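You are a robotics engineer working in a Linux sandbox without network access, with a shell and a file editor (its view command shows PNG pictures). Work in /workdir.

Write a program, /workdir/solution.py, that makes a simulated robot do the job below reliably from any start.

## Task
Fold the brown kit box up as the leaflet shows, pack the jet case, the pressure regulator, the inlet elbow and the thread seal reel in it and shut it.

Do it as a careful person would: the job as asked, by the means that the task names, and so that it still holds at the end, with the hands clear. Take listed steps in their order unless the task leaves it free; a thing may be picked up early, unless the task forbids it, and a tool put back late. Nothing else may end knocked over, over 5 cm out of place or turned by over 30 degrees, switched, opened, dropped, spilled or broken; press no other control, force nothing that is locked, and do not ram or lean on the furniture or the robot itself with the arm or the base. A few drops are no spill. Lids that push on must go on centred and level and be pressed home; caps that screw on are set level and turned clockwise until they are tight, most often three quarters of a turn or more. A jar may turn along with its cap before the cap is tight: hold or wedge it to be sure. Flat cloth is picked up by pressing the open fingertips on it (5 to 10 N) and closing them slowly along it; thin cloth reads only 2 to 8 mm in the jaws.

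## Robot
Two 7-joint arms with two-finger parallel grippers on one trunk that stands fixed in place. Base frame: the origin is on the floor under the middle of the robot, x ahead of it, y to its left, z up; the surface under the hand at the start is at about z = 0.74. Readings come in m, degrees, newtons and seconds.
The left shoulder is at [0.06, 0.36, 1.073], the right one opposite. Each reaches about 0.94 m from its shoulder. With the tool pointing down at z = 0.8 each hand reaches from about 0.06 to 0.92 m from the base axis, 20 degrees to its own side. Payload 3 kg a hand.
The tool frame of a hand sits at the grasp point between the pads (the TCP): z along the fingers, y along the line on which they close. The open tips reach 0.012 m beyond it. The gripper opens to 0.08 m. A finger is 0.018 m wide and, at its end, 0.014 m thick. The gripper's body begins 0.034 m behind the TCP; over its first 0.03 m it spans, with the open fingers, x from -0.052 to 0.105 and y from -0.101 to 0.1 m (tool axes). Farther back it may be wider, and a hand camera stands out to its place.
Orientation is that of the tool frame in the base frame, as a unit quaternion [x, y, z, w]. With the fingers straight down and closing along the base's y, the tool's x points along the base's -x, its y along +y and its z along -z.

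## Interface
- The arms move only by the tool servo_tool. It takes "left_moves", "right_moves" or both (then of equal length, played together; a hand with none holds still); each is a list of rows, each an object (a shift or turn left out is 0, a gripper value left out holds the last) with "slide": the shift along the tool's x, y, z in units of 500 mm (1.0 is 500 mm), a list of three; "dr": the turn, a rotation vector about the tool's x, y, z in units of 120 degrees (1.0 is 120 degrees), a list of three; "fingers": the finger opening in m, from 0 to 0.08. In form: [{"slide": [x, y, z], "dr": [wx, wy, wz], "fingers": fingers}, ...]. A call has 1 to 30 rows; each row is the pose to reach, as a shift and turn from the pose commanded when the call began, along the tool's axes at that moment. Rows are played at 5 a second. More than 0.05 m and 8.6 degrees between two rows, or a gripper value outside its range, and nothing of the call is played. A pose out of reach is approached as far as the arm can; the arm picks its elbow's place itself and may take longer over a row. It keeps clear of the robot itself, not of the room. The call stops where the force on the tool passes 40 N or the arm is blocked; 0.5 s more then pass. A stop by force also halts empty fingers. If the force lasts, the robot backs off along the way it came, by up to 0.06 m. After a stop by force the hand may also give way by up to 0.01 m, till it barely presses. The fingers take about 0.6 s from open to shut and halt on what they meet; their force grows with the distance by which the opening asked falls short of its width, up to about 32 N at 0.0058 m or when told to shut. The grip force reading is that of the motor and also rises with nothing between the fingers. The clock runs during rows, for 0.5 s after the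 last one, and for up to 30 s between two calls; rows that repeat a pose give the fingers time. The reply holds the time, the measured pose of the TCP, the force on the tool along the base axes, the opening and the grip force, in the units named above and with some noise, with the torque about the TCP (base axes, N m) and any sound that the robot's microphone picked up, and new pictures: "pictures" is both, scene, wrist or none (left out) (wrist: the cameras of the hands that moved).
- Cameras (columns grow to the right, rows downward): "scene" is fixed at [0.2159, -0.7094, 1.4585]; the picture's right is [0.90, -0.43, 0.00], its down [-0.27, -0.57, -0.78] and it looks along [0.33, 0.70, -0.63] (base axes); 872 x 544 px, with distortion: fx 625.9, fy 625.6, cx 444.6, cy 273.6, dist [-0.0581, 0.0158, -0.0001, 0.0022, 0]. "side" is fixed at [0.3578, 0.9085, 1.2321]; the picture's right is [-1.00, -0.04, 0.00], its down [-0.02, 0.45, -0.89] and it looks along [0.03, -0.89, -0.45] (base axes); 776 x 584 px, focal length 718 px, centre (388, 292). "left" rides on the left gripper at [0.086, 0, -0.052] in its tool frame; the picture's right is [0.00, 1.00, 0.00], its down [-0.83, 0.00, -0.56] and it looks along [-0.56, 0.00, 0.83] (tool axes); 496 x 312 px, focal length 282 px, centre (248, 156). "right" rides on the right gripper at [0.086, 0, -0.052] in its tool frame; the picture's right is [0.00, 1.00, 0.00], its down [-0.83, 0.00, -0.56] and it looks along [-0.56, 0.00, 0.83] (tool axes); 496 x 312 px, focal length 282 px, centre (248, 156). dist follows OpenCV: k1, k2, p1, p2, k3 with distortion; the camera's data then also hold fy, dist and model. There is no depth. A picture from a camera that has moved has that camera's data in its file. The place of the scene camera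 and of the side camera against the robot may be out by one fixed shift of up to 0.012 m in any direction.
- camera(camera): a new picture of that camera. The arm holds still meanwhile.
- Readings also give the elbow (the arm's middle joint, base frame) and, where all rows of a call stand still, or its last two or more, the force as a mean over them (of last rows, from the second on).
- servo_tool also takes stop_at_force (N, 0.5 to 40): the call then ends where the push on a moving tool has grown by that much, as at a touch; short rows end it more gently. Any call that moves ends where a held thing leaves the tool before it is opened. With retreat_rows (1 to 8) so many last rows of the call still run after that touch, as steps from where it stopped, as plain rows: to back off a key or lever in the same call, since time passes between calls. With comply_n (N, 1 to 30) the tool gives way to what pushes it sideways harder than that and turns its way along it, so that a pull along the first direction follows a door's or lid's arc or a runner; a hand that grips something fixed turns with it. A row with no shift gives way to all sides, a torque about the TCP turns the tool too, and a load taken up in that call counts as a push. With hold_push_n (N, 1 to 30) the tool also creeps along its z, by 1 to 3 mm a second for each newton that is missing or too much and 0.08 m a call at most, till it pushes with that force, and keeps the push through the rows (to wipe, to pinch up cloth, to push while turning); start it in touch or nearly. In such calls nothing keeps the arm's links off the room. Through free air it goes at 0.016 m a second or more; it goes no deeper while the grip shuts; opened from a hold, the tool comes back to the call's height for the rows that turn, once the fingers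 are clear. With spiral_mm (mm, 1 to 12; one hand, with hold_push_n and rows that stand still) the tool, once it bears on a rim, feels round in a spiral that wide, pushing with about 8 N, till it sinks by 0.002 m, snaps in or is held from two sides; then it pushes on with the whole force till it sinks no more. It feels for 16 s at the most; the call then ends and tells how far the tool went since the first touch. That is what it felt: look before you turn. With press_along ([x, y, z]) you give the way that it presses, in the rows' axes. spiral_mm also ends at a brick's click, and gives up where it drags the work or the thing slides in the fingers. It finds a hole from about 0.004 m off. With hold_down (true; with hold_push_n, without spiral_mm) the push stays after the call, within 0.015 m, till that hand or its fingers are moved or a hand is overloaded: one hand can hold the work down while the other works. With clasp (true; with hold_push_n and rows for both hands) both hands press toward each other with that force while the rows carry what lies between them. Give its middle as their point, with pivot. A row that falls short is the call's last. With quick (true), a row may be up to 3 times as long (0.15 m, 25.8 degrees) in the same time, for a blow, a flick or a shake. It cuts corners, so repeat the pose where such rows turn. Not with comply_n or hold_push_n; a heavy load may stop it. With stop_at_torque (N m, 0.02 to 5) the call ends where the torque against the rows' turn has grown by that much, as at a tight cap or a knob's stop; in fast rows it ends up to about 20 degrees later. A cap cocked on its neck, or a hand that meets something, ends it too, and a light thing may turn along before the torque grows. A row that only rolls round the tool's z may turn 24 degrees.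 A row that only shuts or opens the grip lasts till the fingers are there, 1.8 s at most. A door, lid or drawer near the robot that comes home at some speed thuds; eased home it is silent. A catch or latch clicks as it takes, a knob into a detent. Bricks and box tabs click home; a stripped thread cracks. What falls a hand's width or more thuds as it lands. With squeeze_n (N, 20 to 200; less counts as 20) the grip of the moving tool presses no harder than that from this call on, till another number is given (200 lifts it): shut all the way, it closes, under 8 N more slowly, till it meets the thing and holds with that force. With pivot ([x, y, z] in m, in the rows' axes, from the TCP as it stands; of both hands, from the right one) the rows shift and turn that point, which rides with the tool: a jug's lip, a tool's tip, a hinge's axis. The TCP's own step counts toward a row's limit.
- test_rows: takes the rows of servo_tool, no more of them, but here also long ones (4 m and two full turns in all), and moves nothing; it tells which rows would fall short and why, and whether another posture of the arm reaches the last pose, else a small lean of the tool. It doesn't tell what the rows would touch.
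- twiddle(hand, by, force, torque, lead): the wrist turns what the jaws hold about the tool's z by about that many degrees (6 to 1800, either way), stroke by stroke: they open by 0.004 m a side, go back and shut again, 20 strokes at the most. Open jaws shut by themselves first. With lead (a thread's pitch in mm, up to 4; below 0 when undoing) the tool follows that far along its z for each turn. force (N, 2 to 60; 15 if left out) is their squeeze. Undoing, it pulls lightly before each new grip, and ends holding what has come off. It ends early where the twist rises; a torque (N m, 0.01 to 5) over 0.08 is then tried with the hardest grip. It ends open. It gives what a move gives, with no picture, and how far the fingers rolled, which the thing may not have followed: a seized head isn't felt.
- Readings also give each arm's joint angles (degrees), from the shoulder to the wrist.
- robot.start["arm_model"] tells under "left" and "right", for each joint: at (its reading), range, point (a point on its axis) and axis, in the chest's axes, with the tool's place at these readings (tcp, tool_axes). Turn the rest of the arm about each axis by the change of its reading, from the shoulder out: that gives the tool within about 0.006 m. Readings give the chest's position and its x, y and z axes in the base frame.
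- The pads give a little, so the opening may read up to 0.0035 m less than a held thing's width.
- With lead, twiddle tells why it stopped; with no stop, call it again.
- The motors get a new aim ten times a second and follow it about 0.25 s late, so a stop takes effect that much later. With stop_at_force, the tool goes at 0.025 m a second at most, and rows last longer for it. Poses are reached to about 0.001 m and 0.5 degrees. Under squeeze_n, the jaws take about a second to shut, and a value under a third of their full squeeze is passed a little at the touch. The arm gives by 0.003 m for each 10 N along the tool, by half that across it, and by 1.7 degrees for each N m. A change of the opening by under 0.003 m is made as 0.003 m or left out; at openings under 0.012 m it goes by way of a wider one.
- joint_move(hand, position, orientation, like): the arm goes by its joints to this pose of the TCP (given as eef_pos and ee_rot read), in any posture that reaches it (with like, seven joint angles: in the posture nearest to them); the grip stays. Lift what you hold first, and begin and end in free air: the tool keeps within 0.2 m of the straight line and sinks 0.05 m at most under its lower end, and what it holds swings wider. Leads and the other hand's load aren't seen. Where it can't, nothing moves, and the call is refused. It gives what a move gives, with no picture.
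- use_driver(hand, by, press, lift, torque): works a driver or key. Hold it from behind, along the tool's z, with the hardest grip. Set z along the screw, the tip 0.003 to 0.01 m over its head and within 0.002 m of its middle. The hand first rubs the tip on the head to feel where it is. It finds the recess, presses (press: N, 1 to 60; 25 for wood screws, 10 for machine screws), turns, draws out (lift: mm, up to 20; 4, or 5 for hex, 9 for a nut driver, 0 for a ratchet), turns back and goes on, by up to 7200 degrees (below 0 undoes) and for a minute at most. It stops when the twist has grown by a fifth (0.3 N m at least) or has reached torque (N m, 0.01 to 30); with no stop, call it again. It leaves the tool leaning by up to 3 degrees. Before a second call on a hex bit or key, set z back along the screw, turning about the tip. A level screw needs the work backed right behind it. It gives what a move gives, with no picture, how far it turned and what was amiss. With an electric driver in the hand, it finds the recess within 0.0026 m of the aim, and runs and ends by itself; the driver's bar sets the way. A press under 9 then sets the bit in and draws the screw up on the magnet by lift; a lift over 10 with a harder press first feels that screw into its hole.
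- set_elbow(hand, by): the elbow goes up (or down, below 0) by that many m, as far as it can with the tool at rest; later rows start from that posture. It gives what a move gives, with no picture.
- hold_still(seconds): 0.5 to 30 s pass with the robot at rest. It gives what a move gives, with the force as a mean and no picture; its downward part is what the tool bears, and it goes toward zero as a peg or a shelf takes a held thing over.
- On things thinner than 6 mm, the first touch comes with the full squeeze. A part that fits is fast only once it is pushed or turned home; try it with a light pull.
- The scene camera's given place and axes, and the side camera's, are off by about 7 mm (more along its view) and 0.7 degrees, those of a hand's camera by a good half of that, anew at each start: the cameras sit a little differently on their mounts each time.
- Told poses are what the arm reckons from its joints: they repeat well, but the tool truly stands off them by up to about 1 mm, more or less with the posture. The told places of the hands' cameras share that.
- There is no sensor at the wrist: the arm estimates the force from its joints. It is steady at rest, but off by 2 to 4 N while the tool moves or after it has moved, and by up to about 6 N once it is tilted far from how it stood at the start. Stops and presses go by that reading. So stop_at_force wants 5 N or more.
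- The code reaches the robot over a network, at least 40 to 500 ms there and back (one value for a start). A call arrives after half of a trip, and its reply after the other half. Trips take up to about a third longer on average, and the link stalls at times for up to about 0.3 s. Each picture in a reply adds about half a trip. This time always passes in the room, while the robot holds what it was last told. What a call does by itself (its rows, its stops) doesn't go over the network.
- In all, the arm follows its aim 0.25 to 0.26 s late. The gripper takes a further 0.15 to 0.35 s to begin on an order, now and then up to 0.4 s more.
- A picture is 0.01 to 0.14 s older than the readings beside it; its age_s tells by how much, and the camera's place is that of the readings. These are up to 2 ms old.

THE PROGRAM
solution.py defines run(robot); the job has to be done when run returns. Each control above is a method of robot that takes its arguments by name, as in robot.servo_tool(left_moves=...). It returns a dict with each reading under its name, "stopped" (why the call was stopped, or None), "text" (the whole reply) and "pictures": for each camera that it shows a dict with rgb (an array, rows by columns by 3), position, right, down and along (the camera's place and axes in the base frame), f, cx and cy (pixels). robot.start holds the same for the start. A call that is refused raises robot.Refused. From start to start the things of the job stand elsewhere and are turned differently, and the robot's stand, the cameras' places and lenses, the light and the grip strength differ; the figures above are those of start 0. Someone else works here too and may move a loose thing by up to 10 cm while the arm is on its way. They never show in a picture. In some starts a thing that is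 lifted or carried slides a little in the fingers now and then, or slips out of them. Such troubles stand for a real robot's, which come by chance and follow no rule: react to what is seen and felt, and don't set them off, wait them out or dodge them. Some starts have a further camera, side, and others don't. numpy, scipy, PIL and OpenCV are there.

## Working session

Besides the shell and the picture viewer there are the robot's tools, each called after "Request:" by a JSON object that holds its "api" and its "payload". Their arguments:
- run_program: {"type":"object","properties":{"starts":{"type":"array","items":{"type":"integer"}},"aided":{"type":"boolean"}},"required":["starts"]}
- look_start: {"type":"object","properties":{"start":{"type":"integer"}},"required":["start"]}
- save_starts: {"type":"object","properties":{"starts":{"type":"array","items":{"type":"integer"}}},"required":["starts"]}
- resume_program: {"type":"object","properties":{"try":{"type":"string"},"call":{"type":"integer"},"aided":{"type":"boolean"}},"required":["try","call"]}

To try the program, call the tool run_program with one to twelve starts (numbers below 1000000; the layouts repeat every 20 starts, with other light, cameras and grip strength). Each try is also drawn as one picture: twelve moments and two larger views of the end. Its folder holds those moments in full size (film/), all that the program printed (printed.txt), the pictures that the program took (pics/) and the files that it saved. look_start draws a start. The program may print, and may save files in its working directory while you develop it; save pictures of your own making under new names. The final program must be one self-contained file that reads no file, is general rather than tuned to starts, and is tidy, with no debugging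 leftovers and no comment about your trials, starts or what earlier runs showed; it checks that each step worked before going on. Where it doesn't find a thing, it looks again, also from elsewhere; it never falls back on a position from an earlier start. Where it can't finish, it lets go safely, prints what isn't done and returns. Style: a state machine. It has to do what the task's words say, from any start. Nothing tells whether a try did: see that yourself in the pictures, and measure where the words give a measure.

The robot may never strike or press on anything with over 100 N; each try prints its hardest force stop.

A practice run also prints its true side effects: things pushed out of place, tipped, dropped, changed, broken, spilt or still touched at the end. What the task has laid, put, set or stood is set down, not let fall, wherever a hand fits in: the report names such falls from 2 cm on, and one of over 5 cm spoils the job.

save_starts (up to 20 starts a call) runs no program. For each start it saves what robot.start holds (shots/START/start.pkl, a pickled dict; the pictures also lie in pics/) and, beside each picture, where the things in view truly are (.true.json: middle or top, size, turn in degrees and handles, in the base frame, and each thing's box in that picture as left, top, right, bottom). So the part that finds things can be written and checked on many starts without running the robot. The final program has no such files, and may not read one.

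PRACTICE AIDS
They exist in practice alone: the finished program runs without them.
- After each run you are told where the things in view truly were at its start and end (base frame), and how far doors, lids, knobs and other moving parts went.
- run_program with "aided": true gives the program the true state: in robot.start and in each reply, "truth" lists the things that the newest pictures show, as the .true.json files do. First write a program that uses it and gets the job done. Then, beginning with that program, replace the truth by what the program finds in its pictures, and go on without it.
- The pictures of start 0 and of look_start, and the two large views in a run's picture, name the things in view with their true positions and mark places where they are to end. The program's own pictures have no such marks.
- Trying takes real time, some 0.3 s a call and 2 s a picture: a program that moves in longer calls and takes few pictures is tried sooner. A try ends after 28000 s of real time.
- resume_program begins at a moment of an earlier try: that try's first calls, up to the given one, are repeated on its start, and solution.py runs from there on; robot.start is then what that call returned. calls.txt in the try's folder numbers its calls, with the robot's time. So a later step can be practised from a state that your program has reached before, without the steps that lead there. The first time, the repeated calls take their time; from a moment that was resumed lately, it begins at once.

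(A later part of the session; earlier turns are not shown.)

Request:
{"api": "run_program", "payload": {"starts": [3,19,7,9], "aided": true}}

```text
start 3: the program ran to its end; ended at 363 s after 207 calls; force stops 1, the hardest at 44 N; side effects: none; picture: runs/045_start3/film.png
truly, at the start (base frame, m): brown kit box middle [0.452, -0.16, 0.741], turned -12.0 degrees; jet case middle [0.412, -0.441, 0.75], turned -152.0 degrees; brown kit box inside top [0.452, -0.159, 0.742], turned -12.0 degrees; pressure regulator middle [0.648, -0.521, 0.751], turned -42.0 degrees; inlet elbow middle [0.393, 0.168, 0.75], turned 80.0 degrees; thread seal reel middle [0.458, 0.314, 0.749], turned 142.0 degrees; brown kit box lid middle [0.494, 0.038, 0.741], turned to 0.0 degrees (shut 90.0, open 0.0); brown kit box right lid wing middle [0.604, 0.018, 0.741], turned to 0.0 degrees (shut 90.0, open 0.0); brown kit box lid flap middle [0.513, 0.131, 0.741], turned to 0.0 degrees (shut 90.0, open 0.0); brown kit box back wall middle [0.473, -0.059, 0.741], turned to -0.0 degrees (shut 90.0, open 0.0); brown kit box left lid wing middle [0.385, 0.064, 0.741], turned to 0.0 degrees (shut 90.0, open 0.0); brown kit box right back ear middle [0.592, -0.085, 0.741], turned to 0.0 degrees (shut 90.0, open 0.0); leaflet middle [0.754, -0.083, 0.873], turned -87.0 degrees; brown kit box inner wall middle [0.419, -0.316, 0.741], turned to -0.0 degrees (shut 90.0, open 0.0); brown kit box left back ear middle [0.354, -0.034, 0.741], turned to 0.0 degrees (shut 90.0, open 0.0); brown kit box wall top middle [0.424, -0.289, 0.741], turned to -0.0 degrees (shut 90.0, open 0.0)
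truly, at the end (base frame, m): brown kit box middle [0.436, -0.01, 0.741], turned 0.0 degrees; jet case middle [0.412, -0.441, 0.75], turned -152.0 degrees; brown kit box inside top [0.436, -0.009, 0.742], turned 0.0 degrees; pressure regulator middle [0.648, -0.521, 0.751], turned -42.0 degrees; inlet elbow middle [0.569, 0.39, 0.75], turned 91.0 degrees; thread seal reel middle [0.459, 0.391, 0.749], turned 172.0 degrees; brown kit box lid flap middle [0.435, 0.287, 0.741], turned to 0.2 degrees (shut 90.0, open 0.0); brown kit box lid middle [0.435, 0.192, 0.741], turned to -0.0 degrees (shut 90.0, open 0.0); brown kit box right lid wing middle [0.547, 0.196, 0.741], turned to 0.2 degrees (shut 90.0, open 0.0); brown kit box inner wall middle [0.436, -0.102, 0.82], turned to 1.5 degrees (shut 90.0, open 0.0); brown kit box wall top middle [0.436, -0.105, 0.792], turned to 22.2 degrees (shut 90.0, open 0.0); brown kit box left lid wing middle [0.324, 0.195, 0.741], turned to 0.2 degrees (shut 90.0, open 0.0); brown kit box front wall middle [0.436, -0.097, 0.765], turned to 71.1 degrees (shut 90.0, open 0.0); brown kit box right front ear middle [0.512, -0.086, 0.774], turned to 88.2 degrees (shut 90.0, open 0.0); brown kit box right back ear middle [0.514, 0.07, 0.774], turned to 78.7 degrees (shut 90.0, open 0.0); brown kit box left front ear middle [0.357, -0.087, 0.776], turned to 88.0 degrees (shut 90.0, open 0.0)
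truly, parts that move: brown kit box lid turns from 90 (shut) to 0 (open) degrees: 0 at the start, 0 to 1.5 on the way, -0 at the end; brown kit box right lid wing turns from 90 (shut) to 0 (open) degrees: 0 at the start, 0 to 0.2 on the way, 0.2 at the end; brown kit box lid flap turns from 90 (shut) to 0 (open) degrees: 0 at the start, 0 to 0.3 on the way, 0.2 at the end; brown kit box back wall turns from 90 (shut) to 0 (open) degrees: -0 at the start, -1.7 to 4.6 on the way, -0 at the end; brown kit box left lid wing turns from 90 (shut) to 0 (open) degrees: 0 at the start, 0 to 0.2 on the way, 0.2 at the end; brown kit box right back ear turns from 90 (shut) to 0 (open) degrees: 0 at the start, -51.7 to 147.9 on the way, 78.7 at the end; brown kit box inner wall turns from 90 (shut) to 0 (open) degrees: -0 at the start, -0 to 7 on the way, 1.5 at the end; brown kit box left back ear turns from 90 (shut) to 0 (open) degrees: 0 at the start, -34 to 147.7 on the way, 79 at the end
the front wall: stopped in row 27 (right hand): the force on the tool passed its limit at 44 N (the readings are from after the stop); the commanded pose is now the measured one
the front wall: the box is not where it was
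the front wall: the box is not where it was
the front wall: the box is not where it was
the front wall: the box is not where it was
Not done: the front wall, the back wall, the wings, the flap, packing, shutting the lid, checking the lid

start 19: the program ran to its end; ended at 495 s after 228 calls; force stops 1, the hardest at 42 N; side effects: kit box inner is still touched; kit box back is still touched; picture: runs/045_start19/film.png
truly, at the start (base frame, m): brown kit box middle [0.506, -0.206, 0.741], turned 36.0 degrees; jet case middle [0.638, -0.438, 0.75], turned 139.0 degrees; brown kit box inside top [0.505, -0.204, 0.742], turned 36.0 degrees; pressure regulator middle [0.777, -0.405, 0.751], turned 4.0 degrees; inlet elbow middle [0.428, 0.152, 0.75], turned 69.0 degrees; thread seal reel middle [0.457, 0.273, 0.749], turned -101.0 degrees; brown kit box left front ear middle [0.468, -0.361, 0.741], turned to -0.0 degrees (shut 90.0, open 0.0); brown kit box wall top middle [0.583, -0.313, 0.741], turned to -0.0 degrees (shut 90.0, open 0.0); brown kit box inner wall middle [0.599, -0.335, 0.741], turned to -0.0 degrees (shut 90.0, open 0.0); brown kit box front wall middle [0.566, -0.29, 0.741], turned to -0.0 degrees (shut 90.0, open 0.0); brown kit box right lid wing middle [0.477, 0.027, 0.741], turned to 0.0 degrees (shut 90.0, open 0.0); brown kit box left side middle [0.407, -0.276, 0.741], turned to 0.0 degrees (shut 90.0, open 0.0); brown kit box right back ear middle [0.545, -0.051, 0.741], turned to 0.0 degrees (shut 90.0, open 0.0); brown kit box lid middle [0.388, -0.041, 0.741], turned to 0.0 degrees (shut 90.0, open 0.0); brown kit box lid flap middle [0.333, 0.036, 0.741], turned to 0.0 degrees (shut 90.0, open 0.0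); brown kit box back wall middle [0.446, -0.121, 0.741], turned to -0.0 degrees (shut 90.0, open 0.0)
truly, at the end (base frame, m): brown kit box middle [0.541, -0.049, 0.741], turned 1.0 degrees; jet case middle [0.638, -0.438, 0.75], turned 139.0 degrees; brown kit box inside top [0.541, -0.047, 0.742], turned 1.0 degrees; pressure regulator middle [0.777, -0.405, 0.751], turned 4.0 degrees; inlet elbow middle [0.569, 0.39, 0.75], turned 89.0 degrees; thread seal reel middle [0.457, 0.39, 0.749], turned -72.0 degrees; brown kit box wall top middle [0.541, -0.093, 0.782], turned to 41.3 degrees (shut 90.0, open 0.0); brown kit box back wall middle [0.54, 0.055, 0.741], turned to -0.0 degrees (shut 90.0, open 0.0); brown kit box front wall middle [0.542, -0.111, 0.761], turned to 128.2 degrees (shut 90.0, open 0.0); brown kit box inner wall middle [0.541, -0.065, 0.784], turned to 5.4 degrees (shut 90.0, open 0.0); brown kit box lid middle [0.539, 0.154, 0.741], turned to 0.0 degrees (shut 90.0, open 0.0); brown kit box right back ear middle [0.626, 0.032, 0.777], turned to 79.6 degrees (shut 90.0, open 0.0); brown kit box left back ear middle [0.454, 0.031, 0.777], turned to 79.7 degrees (shut 90.0, open 0.0); brown kit box left front ear middle [0.442, -0.098, 0.768], turned to 157.8 degrees (shut 90.0, open 0.0); brown kit box right front ear middle [0.641, -0.096, 0.768], turned to 157.8 degrees (shut 90.0, open 0.0); brown kit box left side middle [0.432, -0.05, 0.763], turned to 58.9 degrees (shut 90.0, open 0.0)
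truly, parts that move: brown kit box left front ear turns from 90 (shut) to 0 (open) degrees: -0 at the start, -77.1 to 157.8 on the way, 157.8 at the end; brown kit box wall top turns from 90 (shut) to 0 (open) degrees: -0 at the start, -0 to 41.3 on the way, 41.3 at the end; brown kit box inner wall turns from 90 (shut) to 0 (open) degrees: -0 at the start, -0 to 5.6 on the way, 5.4 at the end; brown kit box front wall turns from 90 (shut) to 0 (open) degrees: -0 at the start, -0.2 to 128.2 on the way, 128.2 at the end; brown kit box right lid wing turns from 90 (shut) to 0 (open) degrees: 0 at the start, 0 to 0.2 on the way, 0.2 at the end; brown kit box left side turns from 90 (shut) to 0 (open) degrees: 0 at the start, 0 to 164 on the way, 58.9 at the end; brown kit box right back ear turns from 90 (shut) to 0 (open) degrees: 0 at the start, -74.2 to 146.3 on the way, 79.6 at the end; brown kit box lid turns from 90 (shut) to 0 (open) degrees: 0 at the start, 0 to 1.5 on the way, 0 at the end
the near side: an arm does not reach
the near side: a panel does not come off the table
stopped by harness ['near_side', 'near_side', 'front_wall']

start 7: the program ran to its end; ended at 207 s after 112 calls; force stops 0; side effects: none; picture: runs/045_start7/film.png
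truly, at the start (base frame, m): brown kit box middle [0.445, -0.035, 0.741], turned 159.0 degrees; jet case middle [0.309, -0.386, 0.75], turned 76.0 degrees; brown kit box inside top [0.444, -0.036, 0.742], turned 159.0 degrees; pressure regulator middle [0.568, -0.369, 0.751], turned -75.0 degrees; inlet elbow middle [0.436, 0.382, 0.75], turned 148.0 degrees; thread seal reel middle [0.538, 0.215, 0.749], turned 117.0 degrees; leaflet middle [0.807, 0.03, 0.873], turned -93.0 degrees; brown kit box inner wall middle [0.503, 0.114, 0.741], turned to -0.0 degrees (shut 90.0, open 0.0); brown kit box left front ear middle [0.596, 0.018, 0.741], turned to -0.0 degrees (shut 90.0, open 0.0); brown kit box left lid wing middle [0.474, -0.267, 0.741], turned to 0.0 degrees (shut 90.0, open 0.0); brown kit box wall top middle [0.493, 0.088, 0.741], turned to -0.0 degrees (shut 90.0, open 0.0); brown kit box left back ear middle [0.52, -0.175, 0.741], turned to 0.0 degrees (shut 90.0, open 0.0); brown kit box front wall middle [0.482, 0.062, 0.741], turned to -0.0 degrees (shut 90.0, open 0.0); brown kit box lid middle [0.371, -0.223, 0.741], turned to 0.0 degrees (shut 90.0, open 0.0); brown kit box left side middle [0.558, -0.079, 0.741], turned to 0.0 degrees (shut 90.0, open 0.0); brown kit box back wall middle [0.407, -0.131, 0.741], turned to -0.0 degrees (shut 90.0, open 0.0)
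truly, at the end (base frame, m): brown kit box middle [0.487, 0.051, 0.741], turned 180.0 degrees; jet case middle [0.309, -0.386, 0.75], turned 76.0 degrees; brown kit box inside top [0.487, 0.05, 0.743], turned 180.0 degrees; pressure regulator middle [0.57, -0.39, 0.751], turned -180.0 degrees; inlet elbow middle [0.436, 0.382, 0.75], turned 148.0 degrees; thread seal reel middle [0.548, 0.389, 0.749], turned 147.0 degrees; brown kit box wall top middle [0.487, 0.183, 0.741], turned to 1.3 degrees (shut 90.0, open 0.0); brown kit box front wall middle [0.487, 0.155, 0.741], turned to -0.0 degrees (shut 90.0, open 0.0); brown kit box inner wall middle [0.487, 0.21, 0.742], turned to -0.0 degrees (shut 90.0, open 0.0); brown kit box right front ear middle [0.381, 0.155, 0.766], turned to -15.6 degrees (shut 90.0, open 0.0); brown kit box left side middle [0.608, 0.05, 0.747], turned to 12.1 degrees (shut 90.0, open 0.0); brown kit box left front ear middle [0.608, 0.155, 0.747], turned to 0.7 degrees (shut 90.0, open 0.0); brown kit box right side middle [0.389, 0.051, 0.767], turned to 86.1 degrees (shut 90.0, open 0.0); brown kit box left back ear middle [0.607, -0.052, 0.747], turned to 0.0 degrees (shut 90.0, open 0.0); brown kit box back wall middle [0.486, -0.052, 0.741], turned to 0.0 degrees (shut 90.0, open 0.0); leaflet middle [0.807, 0.03, 0.873], turned -93.0 degrees
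truly, parts that move: brown kit box inner wall turns from 90 (shut) to 0 (open) degrees: -0 at the start, -0 to -0 on the way, -0 at the end; brown kit box left front ear turns from 90 (shut) to 0 (open) degrees: -0 at the start, -0 to 0.9 on the way, 0.7 at the end; brown kit box left lid wing turns from 90 (shut) to 0 (open) degrees: 0 at the start, 0 to 0 on the way, 0 at the end; brown kit box wall top turns from 90 (shut) to 0 (open) degrees: -0 at the start, -0 to 1.3 on the way, 1.3 at the end; brown kit box left back ear turns from 90 (shut) to 0 (open) degrees: 0 at the start, 0 to 0 on the way, 0 at the end; brown kit box front wall turns from 90 (shut) to 0 (open) degrees: -0 at the start, -0.2 to 0.1 on the way, -0 at the end; brown kit box lid turns from 90 (shut) to 0 (open) degrees: 0 at the start, 0 to 0.2 on the way, 0.1 at the end; brown kit box left side turns from 90 (shut) to 0 (open) degrees: 0 at the start, 0 to 12.1 on the way, 12.1 at the end
the far side: stopped in row 1 (right hand): the arm was blocked; the commanded pose is now the measured one
the far side: an arm does not reach
the far side: an arm does not reach
the far side: an arm does not reach
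the far side: an arm does not reach
letting go: an arm does not reach
Not done: the far side, the ears, the front wall, the back wall, the wings, the flap, packing, shutting the lid, checking the lid

start 9: the program ran to its end; ended at 387 s after 197 calls; force stops 3, the hardest at 48 N; side effects: kit box lid is still touched; kit box left front ear is still touched; picture: runs/045_start9/film.png
truly, at the start (base frame, m): brown kit box middle [0.631, -0.043, 0.741], turned 21.0 degrees; jet case middle [0.503, -0.292, 0.75], turned -107.0 degrees; brown kit box inside top [0.631, -0.042, 0.742], turned 21.0 degrees; pressure regulator middle [0.718, -0.318, 0.751], turned -6.0 degrees; inlet elbow middle [0.501, 0.358, 0.75], turned 65.0 degrees; thread seal reel middle [0.634, 0.318, 0.749], turned -111.0 degrees; brown kit box left front ear middle [0.555, -0.184, 0.741], turned to -0.0 degrees (shut 90.0, open 0.0); brown kit box right lid wing middle [0.663, 0.189, 0.741], turned to 0.0 degrees (shut 90.0, open 0.0); brown kit box left side middle [0.517, -0.086, 0.741], turned to 0.0 degrees (shut 90.0, open 0.0); brown kit box inner wall middle [0.688, -0.192, 0.741], turned to -0.0 degrees (shut 90.0, open 0.0); brown kit box wall top middle [0.678, -0.166, 0.741], turned to -0.0 degrees (shut 90.0, open 0.0); brown kit box front wall middle [0.668, -0.14, 0.741], turned to -0.0 degrees (shut 90.0, open 0.0); brown kit box lid middle [0.559, 0.146, 0.741], turned to 0.0 degrees (shut 90.0, open 0.0); brown kit box lid flap middle [0.526, 0.235, 0.741], turned to 0.0 degrees (shut 90.0, open 0.0); brown kit box right back ear middle [0.708, 0.096, 0.741], turned to 0.0 degrees (shut 90.0, open 0.0); brown kit box back wall middle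 [0.594, 0.053, 0.741], turned to -0.0 degrees (shut 90.0, open 0.0)
truly, at the end (base frame, m): brown kit box middle [0.633, -0.016, 0.741], turned 10.0 degrees; jet case middle [0.502, -0.39, 0.75], turned 179.0 degrees; brown kit box inside top [0.633, -0.015, 0.743], turned 10.0 degrees; pressure regulator middle [0.718, -0.391, 0.751], turned -1.0 degrees; inlet elbow middle [0.501, 0.39, 0.75], turned 90.0 degrees; thread seal reel middle [0.635, 0.39, 0.749], turned -82.0 degrees; brown kit box left front ear middle [0.539, -0.136, 0.764], turned to -29.8 degrees (shut 90.0, open 0.0); brown kit box lid flap middle [0.58, 0.276, 0.742], turned to 1.3 degrees (shut 90.0, open 0.0); brown kit box lid middle [0.597, 0.183, 0.741], turned to 0.5 degrees (shut 90.0, open 0.0); brown kit box wall top middle [0.657, -0.146, 0.742], turned to 1.0 degrees (shut 90.0, open 0.0); brown kit box front wall middle [0.652, -0.118, 0.741], turned to 0.6 degrees (shut 90.0, open 0.0); brown kit box inner wall middle [0.662, -0.173, 0.742], turned to -0.0 degrees (shut 90.0, open 0.0); brown kit box left side middle [0.535, -0.034, 0.767], turned to 82.5 degrees (shut 90.0, open 0.0); brown kit box left lid wing middle [0.486, 0.166, 0.741], turned to 0.3 degrees (shut 90.0, open 0.0); brown kit box right lid wing middle [0.706, 0.206, 0.741], turned to 0.2 degrees (shut 90.0, open 0.0); brown kit box back wall middle [0.615, 0.085, 0.741], turned to -0.7 degrees (shut 90.0, open 0.0)
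truly, parts that move: brown kit box left front ear turns from 90 (shut) to 0 (open) degrees: -0 at the start, -78.9 to 0.1 on the way, -29.8 at the end; brown kit box right lid wing turns from 90 (shut) to 0 (open) degrees: 0 at the start, 0 to 0.2 on the way, 0.2 at the end; brown kit box left side turns from 90 (shut) to 0 (open) degrees: 0 at the start, 0 to 164.4 on the way, 82.5 at the end; brown kit box inner wall turns from 90 (shut) to 0 (open) degrees: -0 at the start, -0 to -0 on the way, -0 at the end; brown kit box wall top turns from 90 (shut) to 0 (open) degrees: -0 at the start, -0 to 1.1 on the way, 1 at the end; brown kit box front wall turns from 90 (shut) to 0 (open) degrees: -0 at the start, -0.1 to 3.5 on the way, 0.6 at the end; brown kit box lid turns from 90 (shut) to 0 (open) degrees: 0 at the start, -0.1 to 4.1 on the way, 0.5 at the end; brown kit box lid flap turns from 90 (shut) to 0 (open) degrees: 0 at the start, 0 to 1.8 on the way, 1.3 at the end
the ears: stopped in row 1 (right hand): the force on the tool passed its limit at 48 N (the readings are from after the stop); the commanded pose is now the measured one
the ears: stopped in row 1 (right hand): the force on the tool passed its limit at 40 N (the readings are from after the stop); the commanded pose is now the measured one
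stopped by harness ['ears', 'ears', 'ears']
```

```bash
cd /workdir && ls && wc -l p*.py && cat p1_base.py p2_model.py
```

```text
build.py
dev.py
e1.py
e2.py
e3.py
e4.py
e5.py
e6.py
e7.py
e8.py
ed.py
f1.py
f10.py
f11.py
f12.py
f13.py
f14.py
f2.py
f3.py
f4.py
f5.py
f6.py
f7.py
f8.py
f9.py
fv.py
ik.py
kin.py
lay.py
lib0.py
lib1.py
mock.py
mont.py
p1_base.py
p2_model.py
p3_vision.py
p4_site.py
p5_arms.py
p6_job.py
pics
runs
shots
solution.py
start0
t1.py
t2.py
t3.py
t4.py
t5.py
t6.py
t7.py
tmp
util.py
   58 p1_base.py
  103 p2_model.py
  185 p3_vision.py
  191 p4_site.py
  141 p5_arms.py
  625 p6_job.py
 1303 total
"""Fold the brown kit box as its leaflet shows, pack the four parts and shut it.

The job is a state machine (class Job).  The box is tracked as a hinged model whose outline is
matched to the hand cameras' pictures.  Box frame: origin in the middle of the base on the table,
y toward the lid, x toward the side that is farther from the robot, z up.
"""
from typing import NamedTuple

import cv2
import numpy as np
from scipy.spatial.transform import Rotation

X, Y, Z = np.eye(3)
TABLE = 0.74                    # height of the table top
TIP = 0.0122                    # finger tip beyond the TCP
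HALF = 0.0088                   # half the width of a finger
CARD = 0.002                    # thickness of the card
HANDS = ('left', 'right')


class Trouble(Exception):
    """A step did not come out as it should."""


def vec(*values):
    return np.array(values, float)


def unit(v):
    return np.asarray(v, float) / np.linalg.norm(v)


def rot(axis, degrees):
    return cv2.Rodrigues(unit(axis) * np.radians(degrees))[0]


def cos(degrees):
    return np.cos(np.radians(degrees))


def sin(degrees):
    return np.sin(np.radians(degrees))


def wrap(degrees, period=360):
    return (degrees + period / 2) % period - period / 2


def turn_between(a, b):
    return np.degrees(Rotation.from_matrix(a.T @ b).as_rotvec())


def upright(camera_side):
    """Tool axes with the fingers straight down and the camera toward camera_side."""
    x = unit(camera_side)
    return np.column_stack([x, np.cross(-Z, x), -Z])


# ---------------------------------------------------------------- the box as a hinged model

SIDE_X, EAR_Y, BASE_Y = 0.096, 0.075, 0.078         # creases, measured on the flat blank
WALL, TOP_Y, LID_Y, WING_X, FLAP_Y = 0.0506, -0.1344, 0.1287, 0.0922, 0.2762
SIDE_EDGE, FRONT_EDGE, WING_EDGE, FLAP_EDGE = 0.1467, -0.1838, 0.134, 0.319


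def both_halves(half):
    return half + [(-x, y) for x, y in reversed(half)]


def make_panels():
    """name: (parent, a point of the crease, direction away from the crease, flat outline)"""
    panels = {
        'base': (None, (0, BASE_Y), (0, -1), both_halves([(SIDE_X, -BASE_Y), (SIDE_X, BASE_Y)])),
        'front': ('base', (0, -BASE_Y), (0, -1), both_halves([(SIDE_X, -BASE_Y), (SIDE_X, -LID_Y)])),
        'top': ('front', (0, -LID_Y), (0, -1), both_halves([(0.094, -LID_Y), (0.094, TOP_Y)])),
        'inner': ('top', (0, TOP_Y), (0, -1), both_halves([
            (0.094, TOP_Y), (0.091, FRONT_EDGE), (0.070, FRONT_EDGE), (0.068, -0.1865),
            (0.037, -0.1865), (0.035, FRONT_EDGE)])),
        'back': (None, (0, BASE_Y), (0, 1), both_halves([(SIDE_X, BASE_Y), (SIDE_X, LID_Y)])),
        'lid': ('back', (0, LID_Y), (0, 1), both_halves([(WING_X, LID_Y), (WING_X, FLAP_Y + 0.001)])),
        'flap': ('lid', (0, FLAP_Y), (0, 1), both_halves([(0.087, FLAP_Y), (0.075, FLAP_EDGE)]))}
    ears = {-1: [(0.0975, EAR_Y), (0.145, EAR_Y), (0.145, 0.1175), (0.1355, 0.136), (0.0975, 0.136)],
            1: [(0.0975, EAR_Y), (0.145, EAR_Y), (0.145, 0.1135), (0.1355, 0.132), (0.0975, 0.132)]}
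    wing = [(WING_X, 0.133), (0.105, 0.138), (0.117, 0.149), (0.128, 0.1685), (WING_EDGE, 0.1815),
            (WING_EDGE, 0.2543), (WING_X, 0.271)]
    side = [(SIDE_X, -EAR_Y), (SIDE_EDGE, -EAR_Y), (SIDE_EDGE, EAR_Y), (SIDE_X, EAR_Y)]
    for s in (1, -1):
        panels['side', s] = ('base', (s * SIDE_X, 0), (s, 0), [(s * x, y) for x, y in side])
        panels['wing', s] = ('lid', (s * WING_X, 0), (s, 0), [(s * x, y) for x, y in wing])
        for e, ear in ears.items():
            panels['ear', s, e] = (('side', s), (0, e * EAR_Y), (0, e), [(s * x, e * y) for x, y in ear])
    return panels


PANELS = make_panels()


def rim_samples(outline, spacing=0.005):
    """Points along a panel's rim, each with a second point a little farther along."""
    points = []
    for a, b in zip(np.array(outline), np.roll(outline, -1, axis=0)):
        length = np.linalg.norm(b - a)
        count = int(length / spacing) if length > 0.008 else 0
        for t in (np.arange(count) + 0.5) / max(count, 1):
            points.append([a + (b - a) * t, a + (b - a) * (t + 0.001 / length)])
    return np.array(points)


RIMS = {name: rim_samples(panel[3]) for name, panel in PANELS.items()}


class Box:
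    """Place, turn and crease angles of the box.  flip is -1 where its frame is a mirrored one.

    The base and the back wall both turn about the crease between them, measured from the table."""

    def __init__(self, x, y, yaw, flip):
        self.flip = flip
        self.state = {'x': x, 'y': y, 'yaw': yaw, **{name: 0.0 for name in PANELS}}

    def but(self, changes):
        other = Box(0, 0, 0, self.flip)
        other.state = {**self.state, **changes}
        return other

    def axes(self):
        return rot(Z, self.state['yaw']) @ np.diag([1, self.flip, 1])

    def origin(self):
        return vec(self.state['x'], self.state['y'], TABLE)

    def world(self, points):
        return np.asarray(points, float) @ self.axes().T + self.origin()

    def local(self, points):
        return (np.asarray(points, float) - self.origin()) @ self.axes()

    def frames(self):
        """For each panel, the map from the flat blank to the base frame."""
        frames = {}
        for name, (parent, crease, out, _) in PANELS.items():
            axes, shift = frames[parent] if parent else (self.axes(), self.origin())
            fold = rot(vec(out[1], -out[0], 0), self.state[name])
            pivot = vec(*crease, CARD / 2)
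            frames[name] = (axes @ fold, shift + axes @ (pivot - fold @ pivot))
        return frames

    def spot(self, name, x, y):
        """Where a point of the flat blank now is, in the box frame."""
        axes, shift = self.frames()[name]
        return self.local(axes @ vec(x, y, CARD / 2) + shift)

    def height(self):
        return max(slab[..., 2].max() for slab in self.slabs().values()) - TABLE

    def slabs(self):
        """For each panel, the corners of its lower and upper face in the base frame."""
        return {name: np.array([[vec(*p, z) for p in PANELS[name][3]] for z in (0, CARD)]) @ axes.T + shift
                for name, (axes, shift) in self.frames().items()}
```

```bash
cd /workdir && cat p5_arms.py
```

```text
# ---------------------------------------------------------------- the arms

SIDE = {'left': 1, 'right': -1}
DOWN = upright(-X)
FAST = 0.045                    # metres per row in free air
OPEN = 0.08


class Pose(NamedTuple):
    place: np.ndarray           # of the TCP
    axes: np.ndarray
    opening: float = None       # None leaves the fingers as they are
    step: float = FAST          # metres per row on the way there

    def shifted(self, by, step=FAST):
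        return Pose(self.place + by, self.axes, None, step)


def lean_and_yaw(axes, hand):
    """Split tool axes into a lean (rotation vector) and a yaw within that wrist's range, in radians."""
    swing = np.cross(-Z, axes[:, 2])
    lean = swing * np.arccos(np.clip(-axes[2, 2], -1, 1)) / (np.linalg.norm(swing) + 1e-12)
    level = cv2.Rodrigues(-lean)[0] @ axes
    inward = wrap(SIDE[hand] * np.degrees(np.arctan2(-level[1, 0], -level[0, 0])) + 35) - 35
    return vec(*lean[:2], np.radians(SIDE[hand] * inward))


def between(start, end, share, hand):
    turn = (1 - share) * lean_and_yaw(start.axes, hand) + share * lean_and_yaw(end.axes, hand)
    axes = cv2.Rodrigues(turn * (1, 1, 0))[0] @ cv2.Rodrigues(turn * Z)[0] @ DOWN
    return Pose(start.place + (end.place - start.place) * share, axes, end.opening)


def rows_needed(start, end, hand):
    turn = np.degrees(lean_and_yaw(end.axes, hand) - lean_and_yaw(start.axes, hand))
    shift = np.linalg.norm(end.place - start.place)
    return int(np.ceil(max(shift / end.step, (np.linalg.norm(turn[:2]) + abs(turn[2])) / 8.3, 1) - 1e-6))


class Arms:
    """Plays paths of poses and keeps track of what each hand was last told."""

    def __init__(self, robot):
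        self.robot, self.reply = robot, robot.start
        self.aim = {hand: self.measured(hand) for hand in HANDS}
        self.clicks = 0

    def measured(self, hand):
        return Pose(vec(*self.reply[f'{hand}_eef_pos']), Rotation.from_quat(self.reply[f'{hand}_ee_rot']).as_matrix())

    def width(self, hand):
        return self.reply[f'{hand}_gripper_width']

    def force(self, hand):
        return vec(*self.reply[f'{hand}_force'])

    def take(self, reply):
        self.reply = reply
        self.clicks += sum(line.count('click') for line in reply['text'].splitlines() if line.startswith('heard'))

    def wait(self, seconds):
        self.take(self.robot.hold_still(seconds=seconds))

    def picture(self, hand):
        return self.robot.camera(camera=hand)['pictures'][hand]

    def play(self, paths, touch=None):
        """Move the hands together through equally many poses each.

        With touch (N) the move ends where the push has grown by that much; returns whether it did."""
        rows = {hand: [] for hand in paths}
        for legs in zip(*[zip([self.aim[hand], *path], path) for hand, path in paths.items()]):
            count = max(rows_needed(*leg, hand) for hand, leg in zip(paths, legs))
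            for hand, leg in zip(paths, legs):
                rows[hand] += [between(*leg, k / count, hand) for k in range(1, count + 1)]
        while any(rows.values()):
            count = min(self.rows_in_a_call(hand, poses) for hand, poses in rows.items())
            if self.send({hand: poses[:count] for hand, poses in rows.items()}, touch):
                return True
            rows = {hand: poses[count:] for hand, poses in rows.items()}
        return False

    def rows_in_a_call(self, hand, poses):
        too_far = [np.linalg.norm(turn_between(self.aim[hand].axes, pose.axes)) > 115 for pose in poses[:30]]
        return too_far.index(True) if any(too_far) else len(too_far)

    def send(self, rows, touch):
        request = {'stop_at_force': touch} if touch else {}
        for hand, poses in rows.items():
            start = self.aim[hand]
            request[f'{hand}_moves'] = [
                {'slide': ((pose.place - start.place) @ start.axes / 0.5).tolist(),
                 'dr': (turn_between(start.axes, pose.axes) / 120).tolist(),
                 **({} if pose.opening is None else {'fingers': float(pose.opening)})} for pose in poses]
        self.take(self.robot.servo_tool(**request))
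        stopped = self.reply['stopped']
        if stopped:
            self.aim = {hand: self.measured(hand) for hand in HANDS}
            if touch and 'as was asked' in stopped:
                return True
            raise Trouble(stopped)
        for hand, poses in rows.items():
            aim, measured = poses[-1]._replace(opening=None), self.measured(hand)
            short = ('fell short' in self.reply['text'] or np.linalg.norm(measured.place - aim.place) > 0.02
                     or np.linalg.norm(turn_between(measured.axes, aim.axes)) > 6)
            self.aim[hand] = measured if short else aim
        if any(self.aim[hand].place is not poses[-1].place for hand, poses in rows.items()):
            raise Trouble('an arm does not reach')
        return False

    def move(self, hand, *poses, touch=None):
        return self.play({hand: poses}, touch)

    def grip(self, hand, opening):
        self.move(hand, self.aim[hand]._replace(opening=opening))

    def rise(self, hand, by):
        self.move(hand, self.aim[hand].shifted(Z * by))

    def travel(self, goals, height):
        """Go up, across with the TCP at least height above the table, and down to each hand's goal."""
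        paths = {}
        for hand, goal in goals.items():
            start = self.aim[hand]
            level = TABLE + height
            paths[hand] = [start.shifted(Z * max(0, level - start.place[2])),
                           goal._replace(place=goal.place + Z * max(0, level - goal.place[2]), step=FAST), goal]
        self.play(paths)

    def mend_posture(self, hand):
        """Bring an arm whose elbow has wandered back to its easy posture, with the tool where it is."""
        if abs(self.reply[f'{hand}_joint angles'][2]) > 25:
            place, axes = self.aim[hand][:2]
            try:
                self.take(self.robot.joint_move(hand=hand, position=place.tolist(), like=[8, 0, 4, 130, 0, 50, 10],
                                                orientation=Rotation.from_matrix(axes).as_quat().tolist()))
            except self.robot.Refused:
                return
            self.aim[hand] = self.measured(hand)
```

```bash
cd /workdir && sed -n 1,330p p6_job.py
```

```text
# ---------------------------------------------------------------- the job

POSE = {'x': 0.01, 'y': 0.01, 'yaw': 3}                 # how far a loose box may be from where it was
FROM_BACK = rot(X, -40) @ upright(-Y)                   # a hand that holds down and leans out of the way
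FROM_FRONT = rot(X, 40) @ upright(Y)
ON_WALL = rot(X, 38) @ upright(-Y)
WALL_TOP = vec(0, -0.076, 0.053)
LID = FLAP_Y - LID_Y
FLAP = FLAP_EDGE - FLAP_Y
WING = 0.0425
PART_TIP = 0.008                                        # height of the finger tips over a part's foot


def arc(radius, start, end, spacing=5):
    return [(radius * cos(a), radius * sin(a)) for a in np.linspace(start, end, int(abs(end - start) / spacing) + 2)]


def on_lid(slope, wall, along, out=0.0):
    """A point of the lid, given the slope of the lid and of the back wall."""
    return vec(0, BASE_Y + 0.051 * cos(wall) + along * cos(slope) - out * sin(slope),
               0.001 + 0.051 * sin(wall) + along * sin(slope) + out * cos(slope))


class Skills:
    """What the states are made of: looking, holding down, folding and carrying."""

    def __init__(self, robot):
        self.arms = Arms(robot)
        self.mounts = {hand: np.zeros(6) for hand in HANDS}
        self.box = self.site = None
        self.parts = {}             # name: (place, turn)
        self.packed = []
        self.holding = {}           # hand: the point of the box that it presses down

    @property
    def front(self):
        return 'right' if self.box.flip > 0 else 'left'

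    @property
    def back(self):
        return 'left' if self.box.flip > 0 else 'right'

    def own_end(self, hand):
        return Y if hand == self.back else -Y

    def at(self, point, axes, offset=(0, 0, TIP), opening=None, step=FAST):
        """The pose that puts the tool's point offset on a point of the box frame."""
        return Pose(self.box.world(vec(*point) - axes @ vec(*offset)),
                    self.box.axes() @ axes @ np.diag([1, self.box.flip, 1]), opening, step)

    def travel(self, goals):
        for hand in goals:
            self.holding.pop(hand, None)
        self.arms.travel(goals, max(0.10, self.box.height() + 0.05) if self.box else 0.15)

    def rest(self, *hands):
        """Take hands out of each other's way."""
        self.travel({hand: Pose(vec(0.48, 0.42 * SIDE[hand], TABLE + 0.3), DOWN) for hand in hands})
        for hand in hands:
            self.arms.mend_posture(hand)

    # looking

    def look(self, hand):
        return View(self.arms.picture(hand), hand, self.mounts, self.arms.width(hand))

    def overview(self, spread=0.3):
        views = []
        for lean, x, z in ((30, 0.50, 1.17), (8, 0.52, 1.15)):
            self.travel({hand: Pose(vec(x, spread * SIDE[hand], z), rot(Y, lean) @ DOWN, 0.0) for hand in HANDS})
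            views += [self.look(hand) for hand in HANDS]
        return views

    def track(self, views, scans=None):
        """Bring the model up to date.  scans names creases that may be anywhere in a range of angles."""
        scans = scans or {}
        box = fit_box(views, self.box, POSE, (0.02, 0.01, 0.005))[0]
        for name, (low, high) in scans.items():
            box = scan_crease(views, box, name, low, high)
        slack = {**POSE, **{name: 4 for name in PANELS if abs(box.state[name]) > 1 or name in scans}}
        box, _, agreeing = fit_box(views, box, slack, (0.008, 0.004, 0.002))
        if agreeing < 20 or share_of_table(views, box) > 0.06:
            raise Trouble('the box is not where it was')
        self.box = box

    def inspect(self, scans=None):
        """Look at the whole box from both ends."""
        height = max(0.16, self.box.height() + 0.07)
        self.travel({self.front: self.at((-0.02, -0.16, height), rot(Z, 60) @ DOWN, opening=OPEN),
                     self.back: self.at((-0.02, 0.28, height), rot(Z, -60) @ DOWN, opening=OPEN)})
        self.track([self.look(hand) for hand in HANDS], scans)

    def check(self, hand, point, scans):
        """Look at some creases with one hand, from over a point of the box frame."""
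        self.travel({hand: self.at(point, upright(self.own_end(hand)))})
        self.track([self.look(hand)], scans)

    # holding down

    def hold_down(self, hand, point, axes, way=(), press=0.008):
        """Press on a point with the edges of both finger tips, coming by way of some other points."""
        corner = (HALF * np.sign(-axes[2, 0]), 0, TIP)
        point = vec(*point)
        first, *later = [*way, point + Z * 0.008]
        self.travel({hand: self.at(first + Z * 0.02, axes, corner, OPEN)})
        self.arms.move(hand, *[self.at(p, axes, corner, step=0.012) for p in (first, *later)],
                       *[self.at(point + Z * z, axes, corner, step=step)
                         for z, step in ((0.002, 0.002), (-0.002, 0.001), (-press, 0.002))])
        if self.arms.force(hand)[2] < 7:
            raise Trouble('the box is not under the hand')
        self.holding[hand] = point

    def hold_tray(self):
        """The front hand presses the front wall down, from wherever the tray has tipped to."""
        if self.front not in self.holding:
            tipped = self.box.state['base']
            self.hold_down(self.front, WALL_TOP, ON_WALL, self.wall_top_way(tipped + 6, 3) if tipped > 4 else ())
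            self.box = self.box.but({'base': 0.0})

    def wall_top_way(self, start, end):
        pivot = vec(0, BASE_Y, 0)
        return [pivot + rot(X, -angle) @ (WALL_TOP - pivot) for angle in np.linspace(start, end, 6)]

    # folding

    def finger(self, crease, out, camera_side, opening=OPEN):
        """A function that puts the inner edge of the outer finger tip so far out and up from a crease."""
        axes = rot(np.cross(Z, out), np.degrees(0.0025 / opening)) @ upright(camera_side)
        edge = (0, np.sign(axes[:, 1] @ out) * opening / 2, TIP)
        return lambda u, z, step=0.01: self.at(crease + out * u + Z * (z + 0.0005), axes, edge, opening, step)

    def raise_edge(self, hand, name, finger, length, viewpoint):
        """Lift a flat panel by the friction of a finger pad on its edge, till it stays off the table."""
        outside = length + 0.007
        for depth, overlap in ((0.001, 0.005), (0.001, 0.005), (0.002, 0.006), (0.001, 0.007), (0.0, 0.006)):
            if self.box.state[name] > 22:
                return
            radius = length - overlap
            self.travel({hand: finger(outside, 0.012, FAST)})
            self.arms.move(hand, finger(outside, 0.003, 0.005), finger(outside, -depth, 0.001),
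                           finger(radius + 0.001, -depth, 0.002), *[finger(*p) for p in arc(radius, 0, 70)],
                           finger(0.6 * length, length + 0.005), finger(outside, length + 0.005, FAST))
            self.check(hand, viewpoint, {name: (0, 60)})
        if self.box.state[name] <= 22:
            raise Trouble('a panel does not come off the table')

    def stand_up(self, hand, name, finger, length, angle=90):
        """Hook a raised panel by its edge and bring it upright."""
        start = np.clip(self.box.state[name] - 10, 18, 60)
        way = [(u, z - 0.011) for u, z in arc(length, start, angle, 8)]
        self.travel({hand: finger(way[0][0] + 0.01, way[0][1], FAST)})
        self.arms.move(hand, *[finger(*p) for p in way])

    def fold_over(self, hand, finger, length, lowest):
        """Push an upright panel down inward so far that it springs back to about a right angle."""
        radius = length - 0.012
        self.arms.move(hand, *[finger(u + 0.001, z + 0.002, 0.008) for u, z in arc(radius, 90, 156, 12)])
        for z in np.arange(0.013, lowest - 0.0001, -0.002):
            self.arms.move(hand, finger(-radius, z, 0.002))
            if np.linalg.norm(self.arms.force(hand)) > 26:
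                break
        self.arms.wait(0.5)
        self.arms.move(hand, *[finger(u + 0.002, z + 0.004, 0.015) for u, z in arc(radius + 0.004, 165, 65, 20)],
                       finger(0.025, length + 0.02, FAST))

    def fold_side(self, s):
        hand, name, length = self.back, ('side', s), SIDE_EDGE - SIDE_X
        viewpoint = (0.05 * s, 0.15, 0.12)
        self.inspect({name: (0, 100)})
        if self.box.state[name] > 76:
            return
        self.hold_down(self.front, (-0.02 * s, -0.123, CARD), FROM_FRONT, press=0.009)
        self.check(hand, viewpoint, {})
        finger = self.finger(vec(s * SIDE_X, -0.027, 0), s * X, Y)
        self.raise_edge(hand, name, finger, length, viewpoint)
        self.stand_up(hand, name, finger, length)
        self.fold_over(hand, finger, length, 0.003)
        self.box = self.box.but({name: 83.0, ('ear', s, -1): -12.0, ('ear', s, 1): -12.0})
        self.check(hand, viewpoint, {name: (30, 100)})
        if self.box.state[name] < 74:
            raise Trouble('a side does not stay up')

    def fold_ear(self, s, e):
        """Pinch an ear and turn it well past square about its crease."""
        hand = self.front

        def pose(angle, opening=0.0):
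            along = vec(-s * sin(angle), e * cos(angle), 0)
            return self.at(vec(s * SIDE_X, e * EAR_Y, 0.028) + 0.043 * along, upright(s * along), opening=opening, step=0.02)

        now = self.box.state['ear', s, e]
        start = np.clip(now, 15, 70)
        self.travel({hand: pose(np.clip(now, -10, 70), 0.06)._replace(axes=pose(start).axes)})
        self.arms.move(hand, pose(start, 0.05))
        self.pinch_card(hand)
        self.arms.move(hand, *[pose(angle) for angle in np.linspace(start, 148, 18)])
        self.arms.wait(0.5)
        self.arms.move(hand, *[pose(angle) for angle in np.linspace(140, 88, 8)])
        self.arms.grip(hand, 0.03)
        self.box = self.box.but({('ear', s, e): 84.0})

    def on_flap(self, slope, tilt, x, opening=None, out=0.03, stretch=0.0):
        """The pose that pinches the flap, tilted toward the tray, with lid and back wall at that slope."""
        lean = rot(X, tilt)
        return self.at(on_lid(slope, slope, LID + stretch) + lean @ Z * out + X * x, lean @ DOWN, (0, 0, 0), opening, 0.02)

    def pinch_card(self, hand):
        self.arms.grip(hand, 0.0)
        if not 0.001 < self.arms.width(hand) < 0.005:
            raise Trouble('the card is not between the fingers')

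    # the parts

    def note_parts(self, views, grid):
        found = {}
        for view in views:
            for name, sighting in find_parts(view, self.box, self.site, grid).items():
                if name not in found or sighting[0] < found[name][0]:
                    found[name] = sighting
        self.parts.update({name: sighting[1:] for name, sighting in found.items()})
        return found

    def search_parts(self, names, views=()):
        """Look over the whole table, from one place after another, till those parts are found."""
        missing = set(names) - set(self.note_parts(views, TABLE_GRID))
        for spread in (0.3, 0.45, 0.18):
            if missing:
                missing -= set(self.note_parts(self.overview(spread), TABLE_GRID))
        if missing:
            raise Trouble(f'the {" and the ".join(sorted(missing))} cannot be found')

    def choose_grip(self, hand, name):
        """The pose over a part that keeps fingers and hand farthest from everything else."""
        kind, (place, turn) = PARTS[name], self.parts[name]
        standing = [face for slab in self.box.slabs().values() for face in slab]
        to_box = ROOM.distance_to(ROOM.paint(standing))
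        others = [other for key, (other, _) in self.parts.items() if key != name]
        best = None
        for point, direction in kind.grips:
            for yaw in wrap(turn + direction - 90 + vec(0, 180)):
                inward = wrap(SIDE[hand] * yaw + 35) - 35
                axes = rot(Z, yaw) @ DOWN
                centre = vec(*place, TABLE + PART_TIP + TIP) + rot(Z, turn) @ vec(*point, 0)
                fingers = centre + np.outer((1, -1), axes[:, 1]) * (kind.width / 2 + 0.018)
                body = centre + np.array([(x, y, 0) for x, y in HAND_OUTLINE]) @ axes.T
                room = min([np.linalg.norm(finger[:2] - other) - 0.04 for finger in fingers for other in others] + [1])
                cost = (abs(inward + 30) / 180 + (inward > 95) * 5 + (inward < -170) * 5 + 100 * max(0, 0.015 - room)
                        + 150 * max(0, 0.025 - ROOM.read(self.site.to_stand, body).min())
                        + 10 * max(0, 0.02 - ROOM.read(to_box, fingers).min()))
                if best is None or cost < best[0]:
                    best = (cost, Pose(centre, axes))
        return best[1]

    def pick(self, hand, name):
        """Take a part from where it now is.  Returns its place and turn in the tool frame."""
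        kind = PARTS[name]
        opening = min(OPEN, kind.width + 0.024)
        for _ in range(5):
            grip = self.choose_grip(hand, name)
            self.travel({hand: grip.shifted(Z * 0.085)._replace(opening=OPEN)})
            near = Grid(grip.place[:2] - 0.14, grip.place[:2] + 0.14, 0.001)
            if name not in self.note_parts([self.look(hand)], near):
                self.search_parts([name])
                self.rest(*HANDS)
                continue
            earlier, grip = grip, self.choose_grip(hand, name)
            if np.linalg.norm(grip.place - earlier.place) < 0.012:
                break
        else:
            raise Trouble(f'the {name} is not where it was seen')
        self.arms.move(hand, grip.shifted(Z * 0.06)._replace(opening=opening), grip.shifted(Z * 0.02, 0.02))
        if self.arms.move(hand, grip._replace(step=0.005), touch=10):
            raise Trouble(f'a finger met something by the {name}')
        self.arms.grip(hand, 0.0)
        if abs(self.arms.width(hand) - kind.width) > 0.006:
            raise Trouble(f'the {name} is not between the fingers')

    def carry(self, hand, name, *poses):
        self.arms.move(hand, *poses)
        if self.arms.width(hand) < 0.3 * PARTS[name].width:
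            raise Trouble(f'the {name} slipped out')

    def set_down(self, hand, name, pose):
        self.carry(hand, name, pose.shifted(Z * 0.015, 0.02))
        self.arms.move(hand, pose.shifted(Z * 0.0005, 0.003), touch=8)
        self.arms.grip(hand, min(OPEN, self.arms.width(hand) + 0.008))
        self.arms.move(hand, self.arms.aim[hand].shifted(Z * 0.03, 0.015), self.arms.aim[hand].shifted(Z * 0.08))

    def work_zone(self):
        """Distance to what the blank and the fingers will sweep while the box is folded."""
        goal = self.site.work_place(self.box.flip)
        swept = [goal.world(rectangle(-0.175, 0.175, -0.28, 0.38)), self.box.world(rectangle(-0.19, 0, -0.01, 0.06))]
        for share in np.linspace(0, 1, 8):
            swept += footprint(goal.but({key: goal.state[key] + share * (self.box.state[key] - goal.state[key])
                                         for key in POSE}))
        return ROOM.distance_to(ROOM.paint(swept))

    def free_spot(self, name, zone):
        """The nearest place for a part that is out of the way and easy to reach."""
        spots = ROOM.points
        reach = np.linalg.norm(np.abs(spots) - (0.06, 0.36), axis=-1)
        cost = np.linalg.norm(spots - self.parts[name][0], axis=-1)
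        lacks = [3 * (0.06 - zone), 3 * (0.05 - self.site.to_edge), 0.13 - self.site.to_stand, 0.37 - reach,
                 reach - 0.7, 0.15 - np.abs(spots[..., 1]), 10 * (0.02 - self.site.to_edge)]
        lacks += [0.11 - np.linalg.norm(spots - place, axis=-1) for key, (place, _) in self.parts.items() if key != name]
        cost += 30 * sum(np.maximum(lack, 0) for lack in lacks)
        return spots[np.unravel_index(np.argmin(cost), cost.shape)]


TABLE_GRID = Grid((0.15, -0.85), (0.95, 0.85), 0.002)
HAND_OUTLINE = [(0.105, 0), (-0.052, 0)] + [(x, y) for x in (-0.03, 0.03) for y in (-0.1, -0.05, 0.05, 0.1)]


class Job(Skills):
    """The state machine.  Each state looks first, does what is left of its step and names the next state."""

    def survey(self):
        for spread in (0.3, 0.18, 0.42):
            views = self.overview(spread)
            try:
                self.box = search_box(views, [Box(0, 0, yaw, flip) for flip in (1, -1) for yaw in range(-90, 90, 3)])
                self.track(views)
                break
            except Trouble:
                self.box = None
        else:
            raise Trouble('the blank cannot be found')
        self.site = Site(views, self.box)
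        self.search_parts(PARTS, views)
        return 'calibrate'
```

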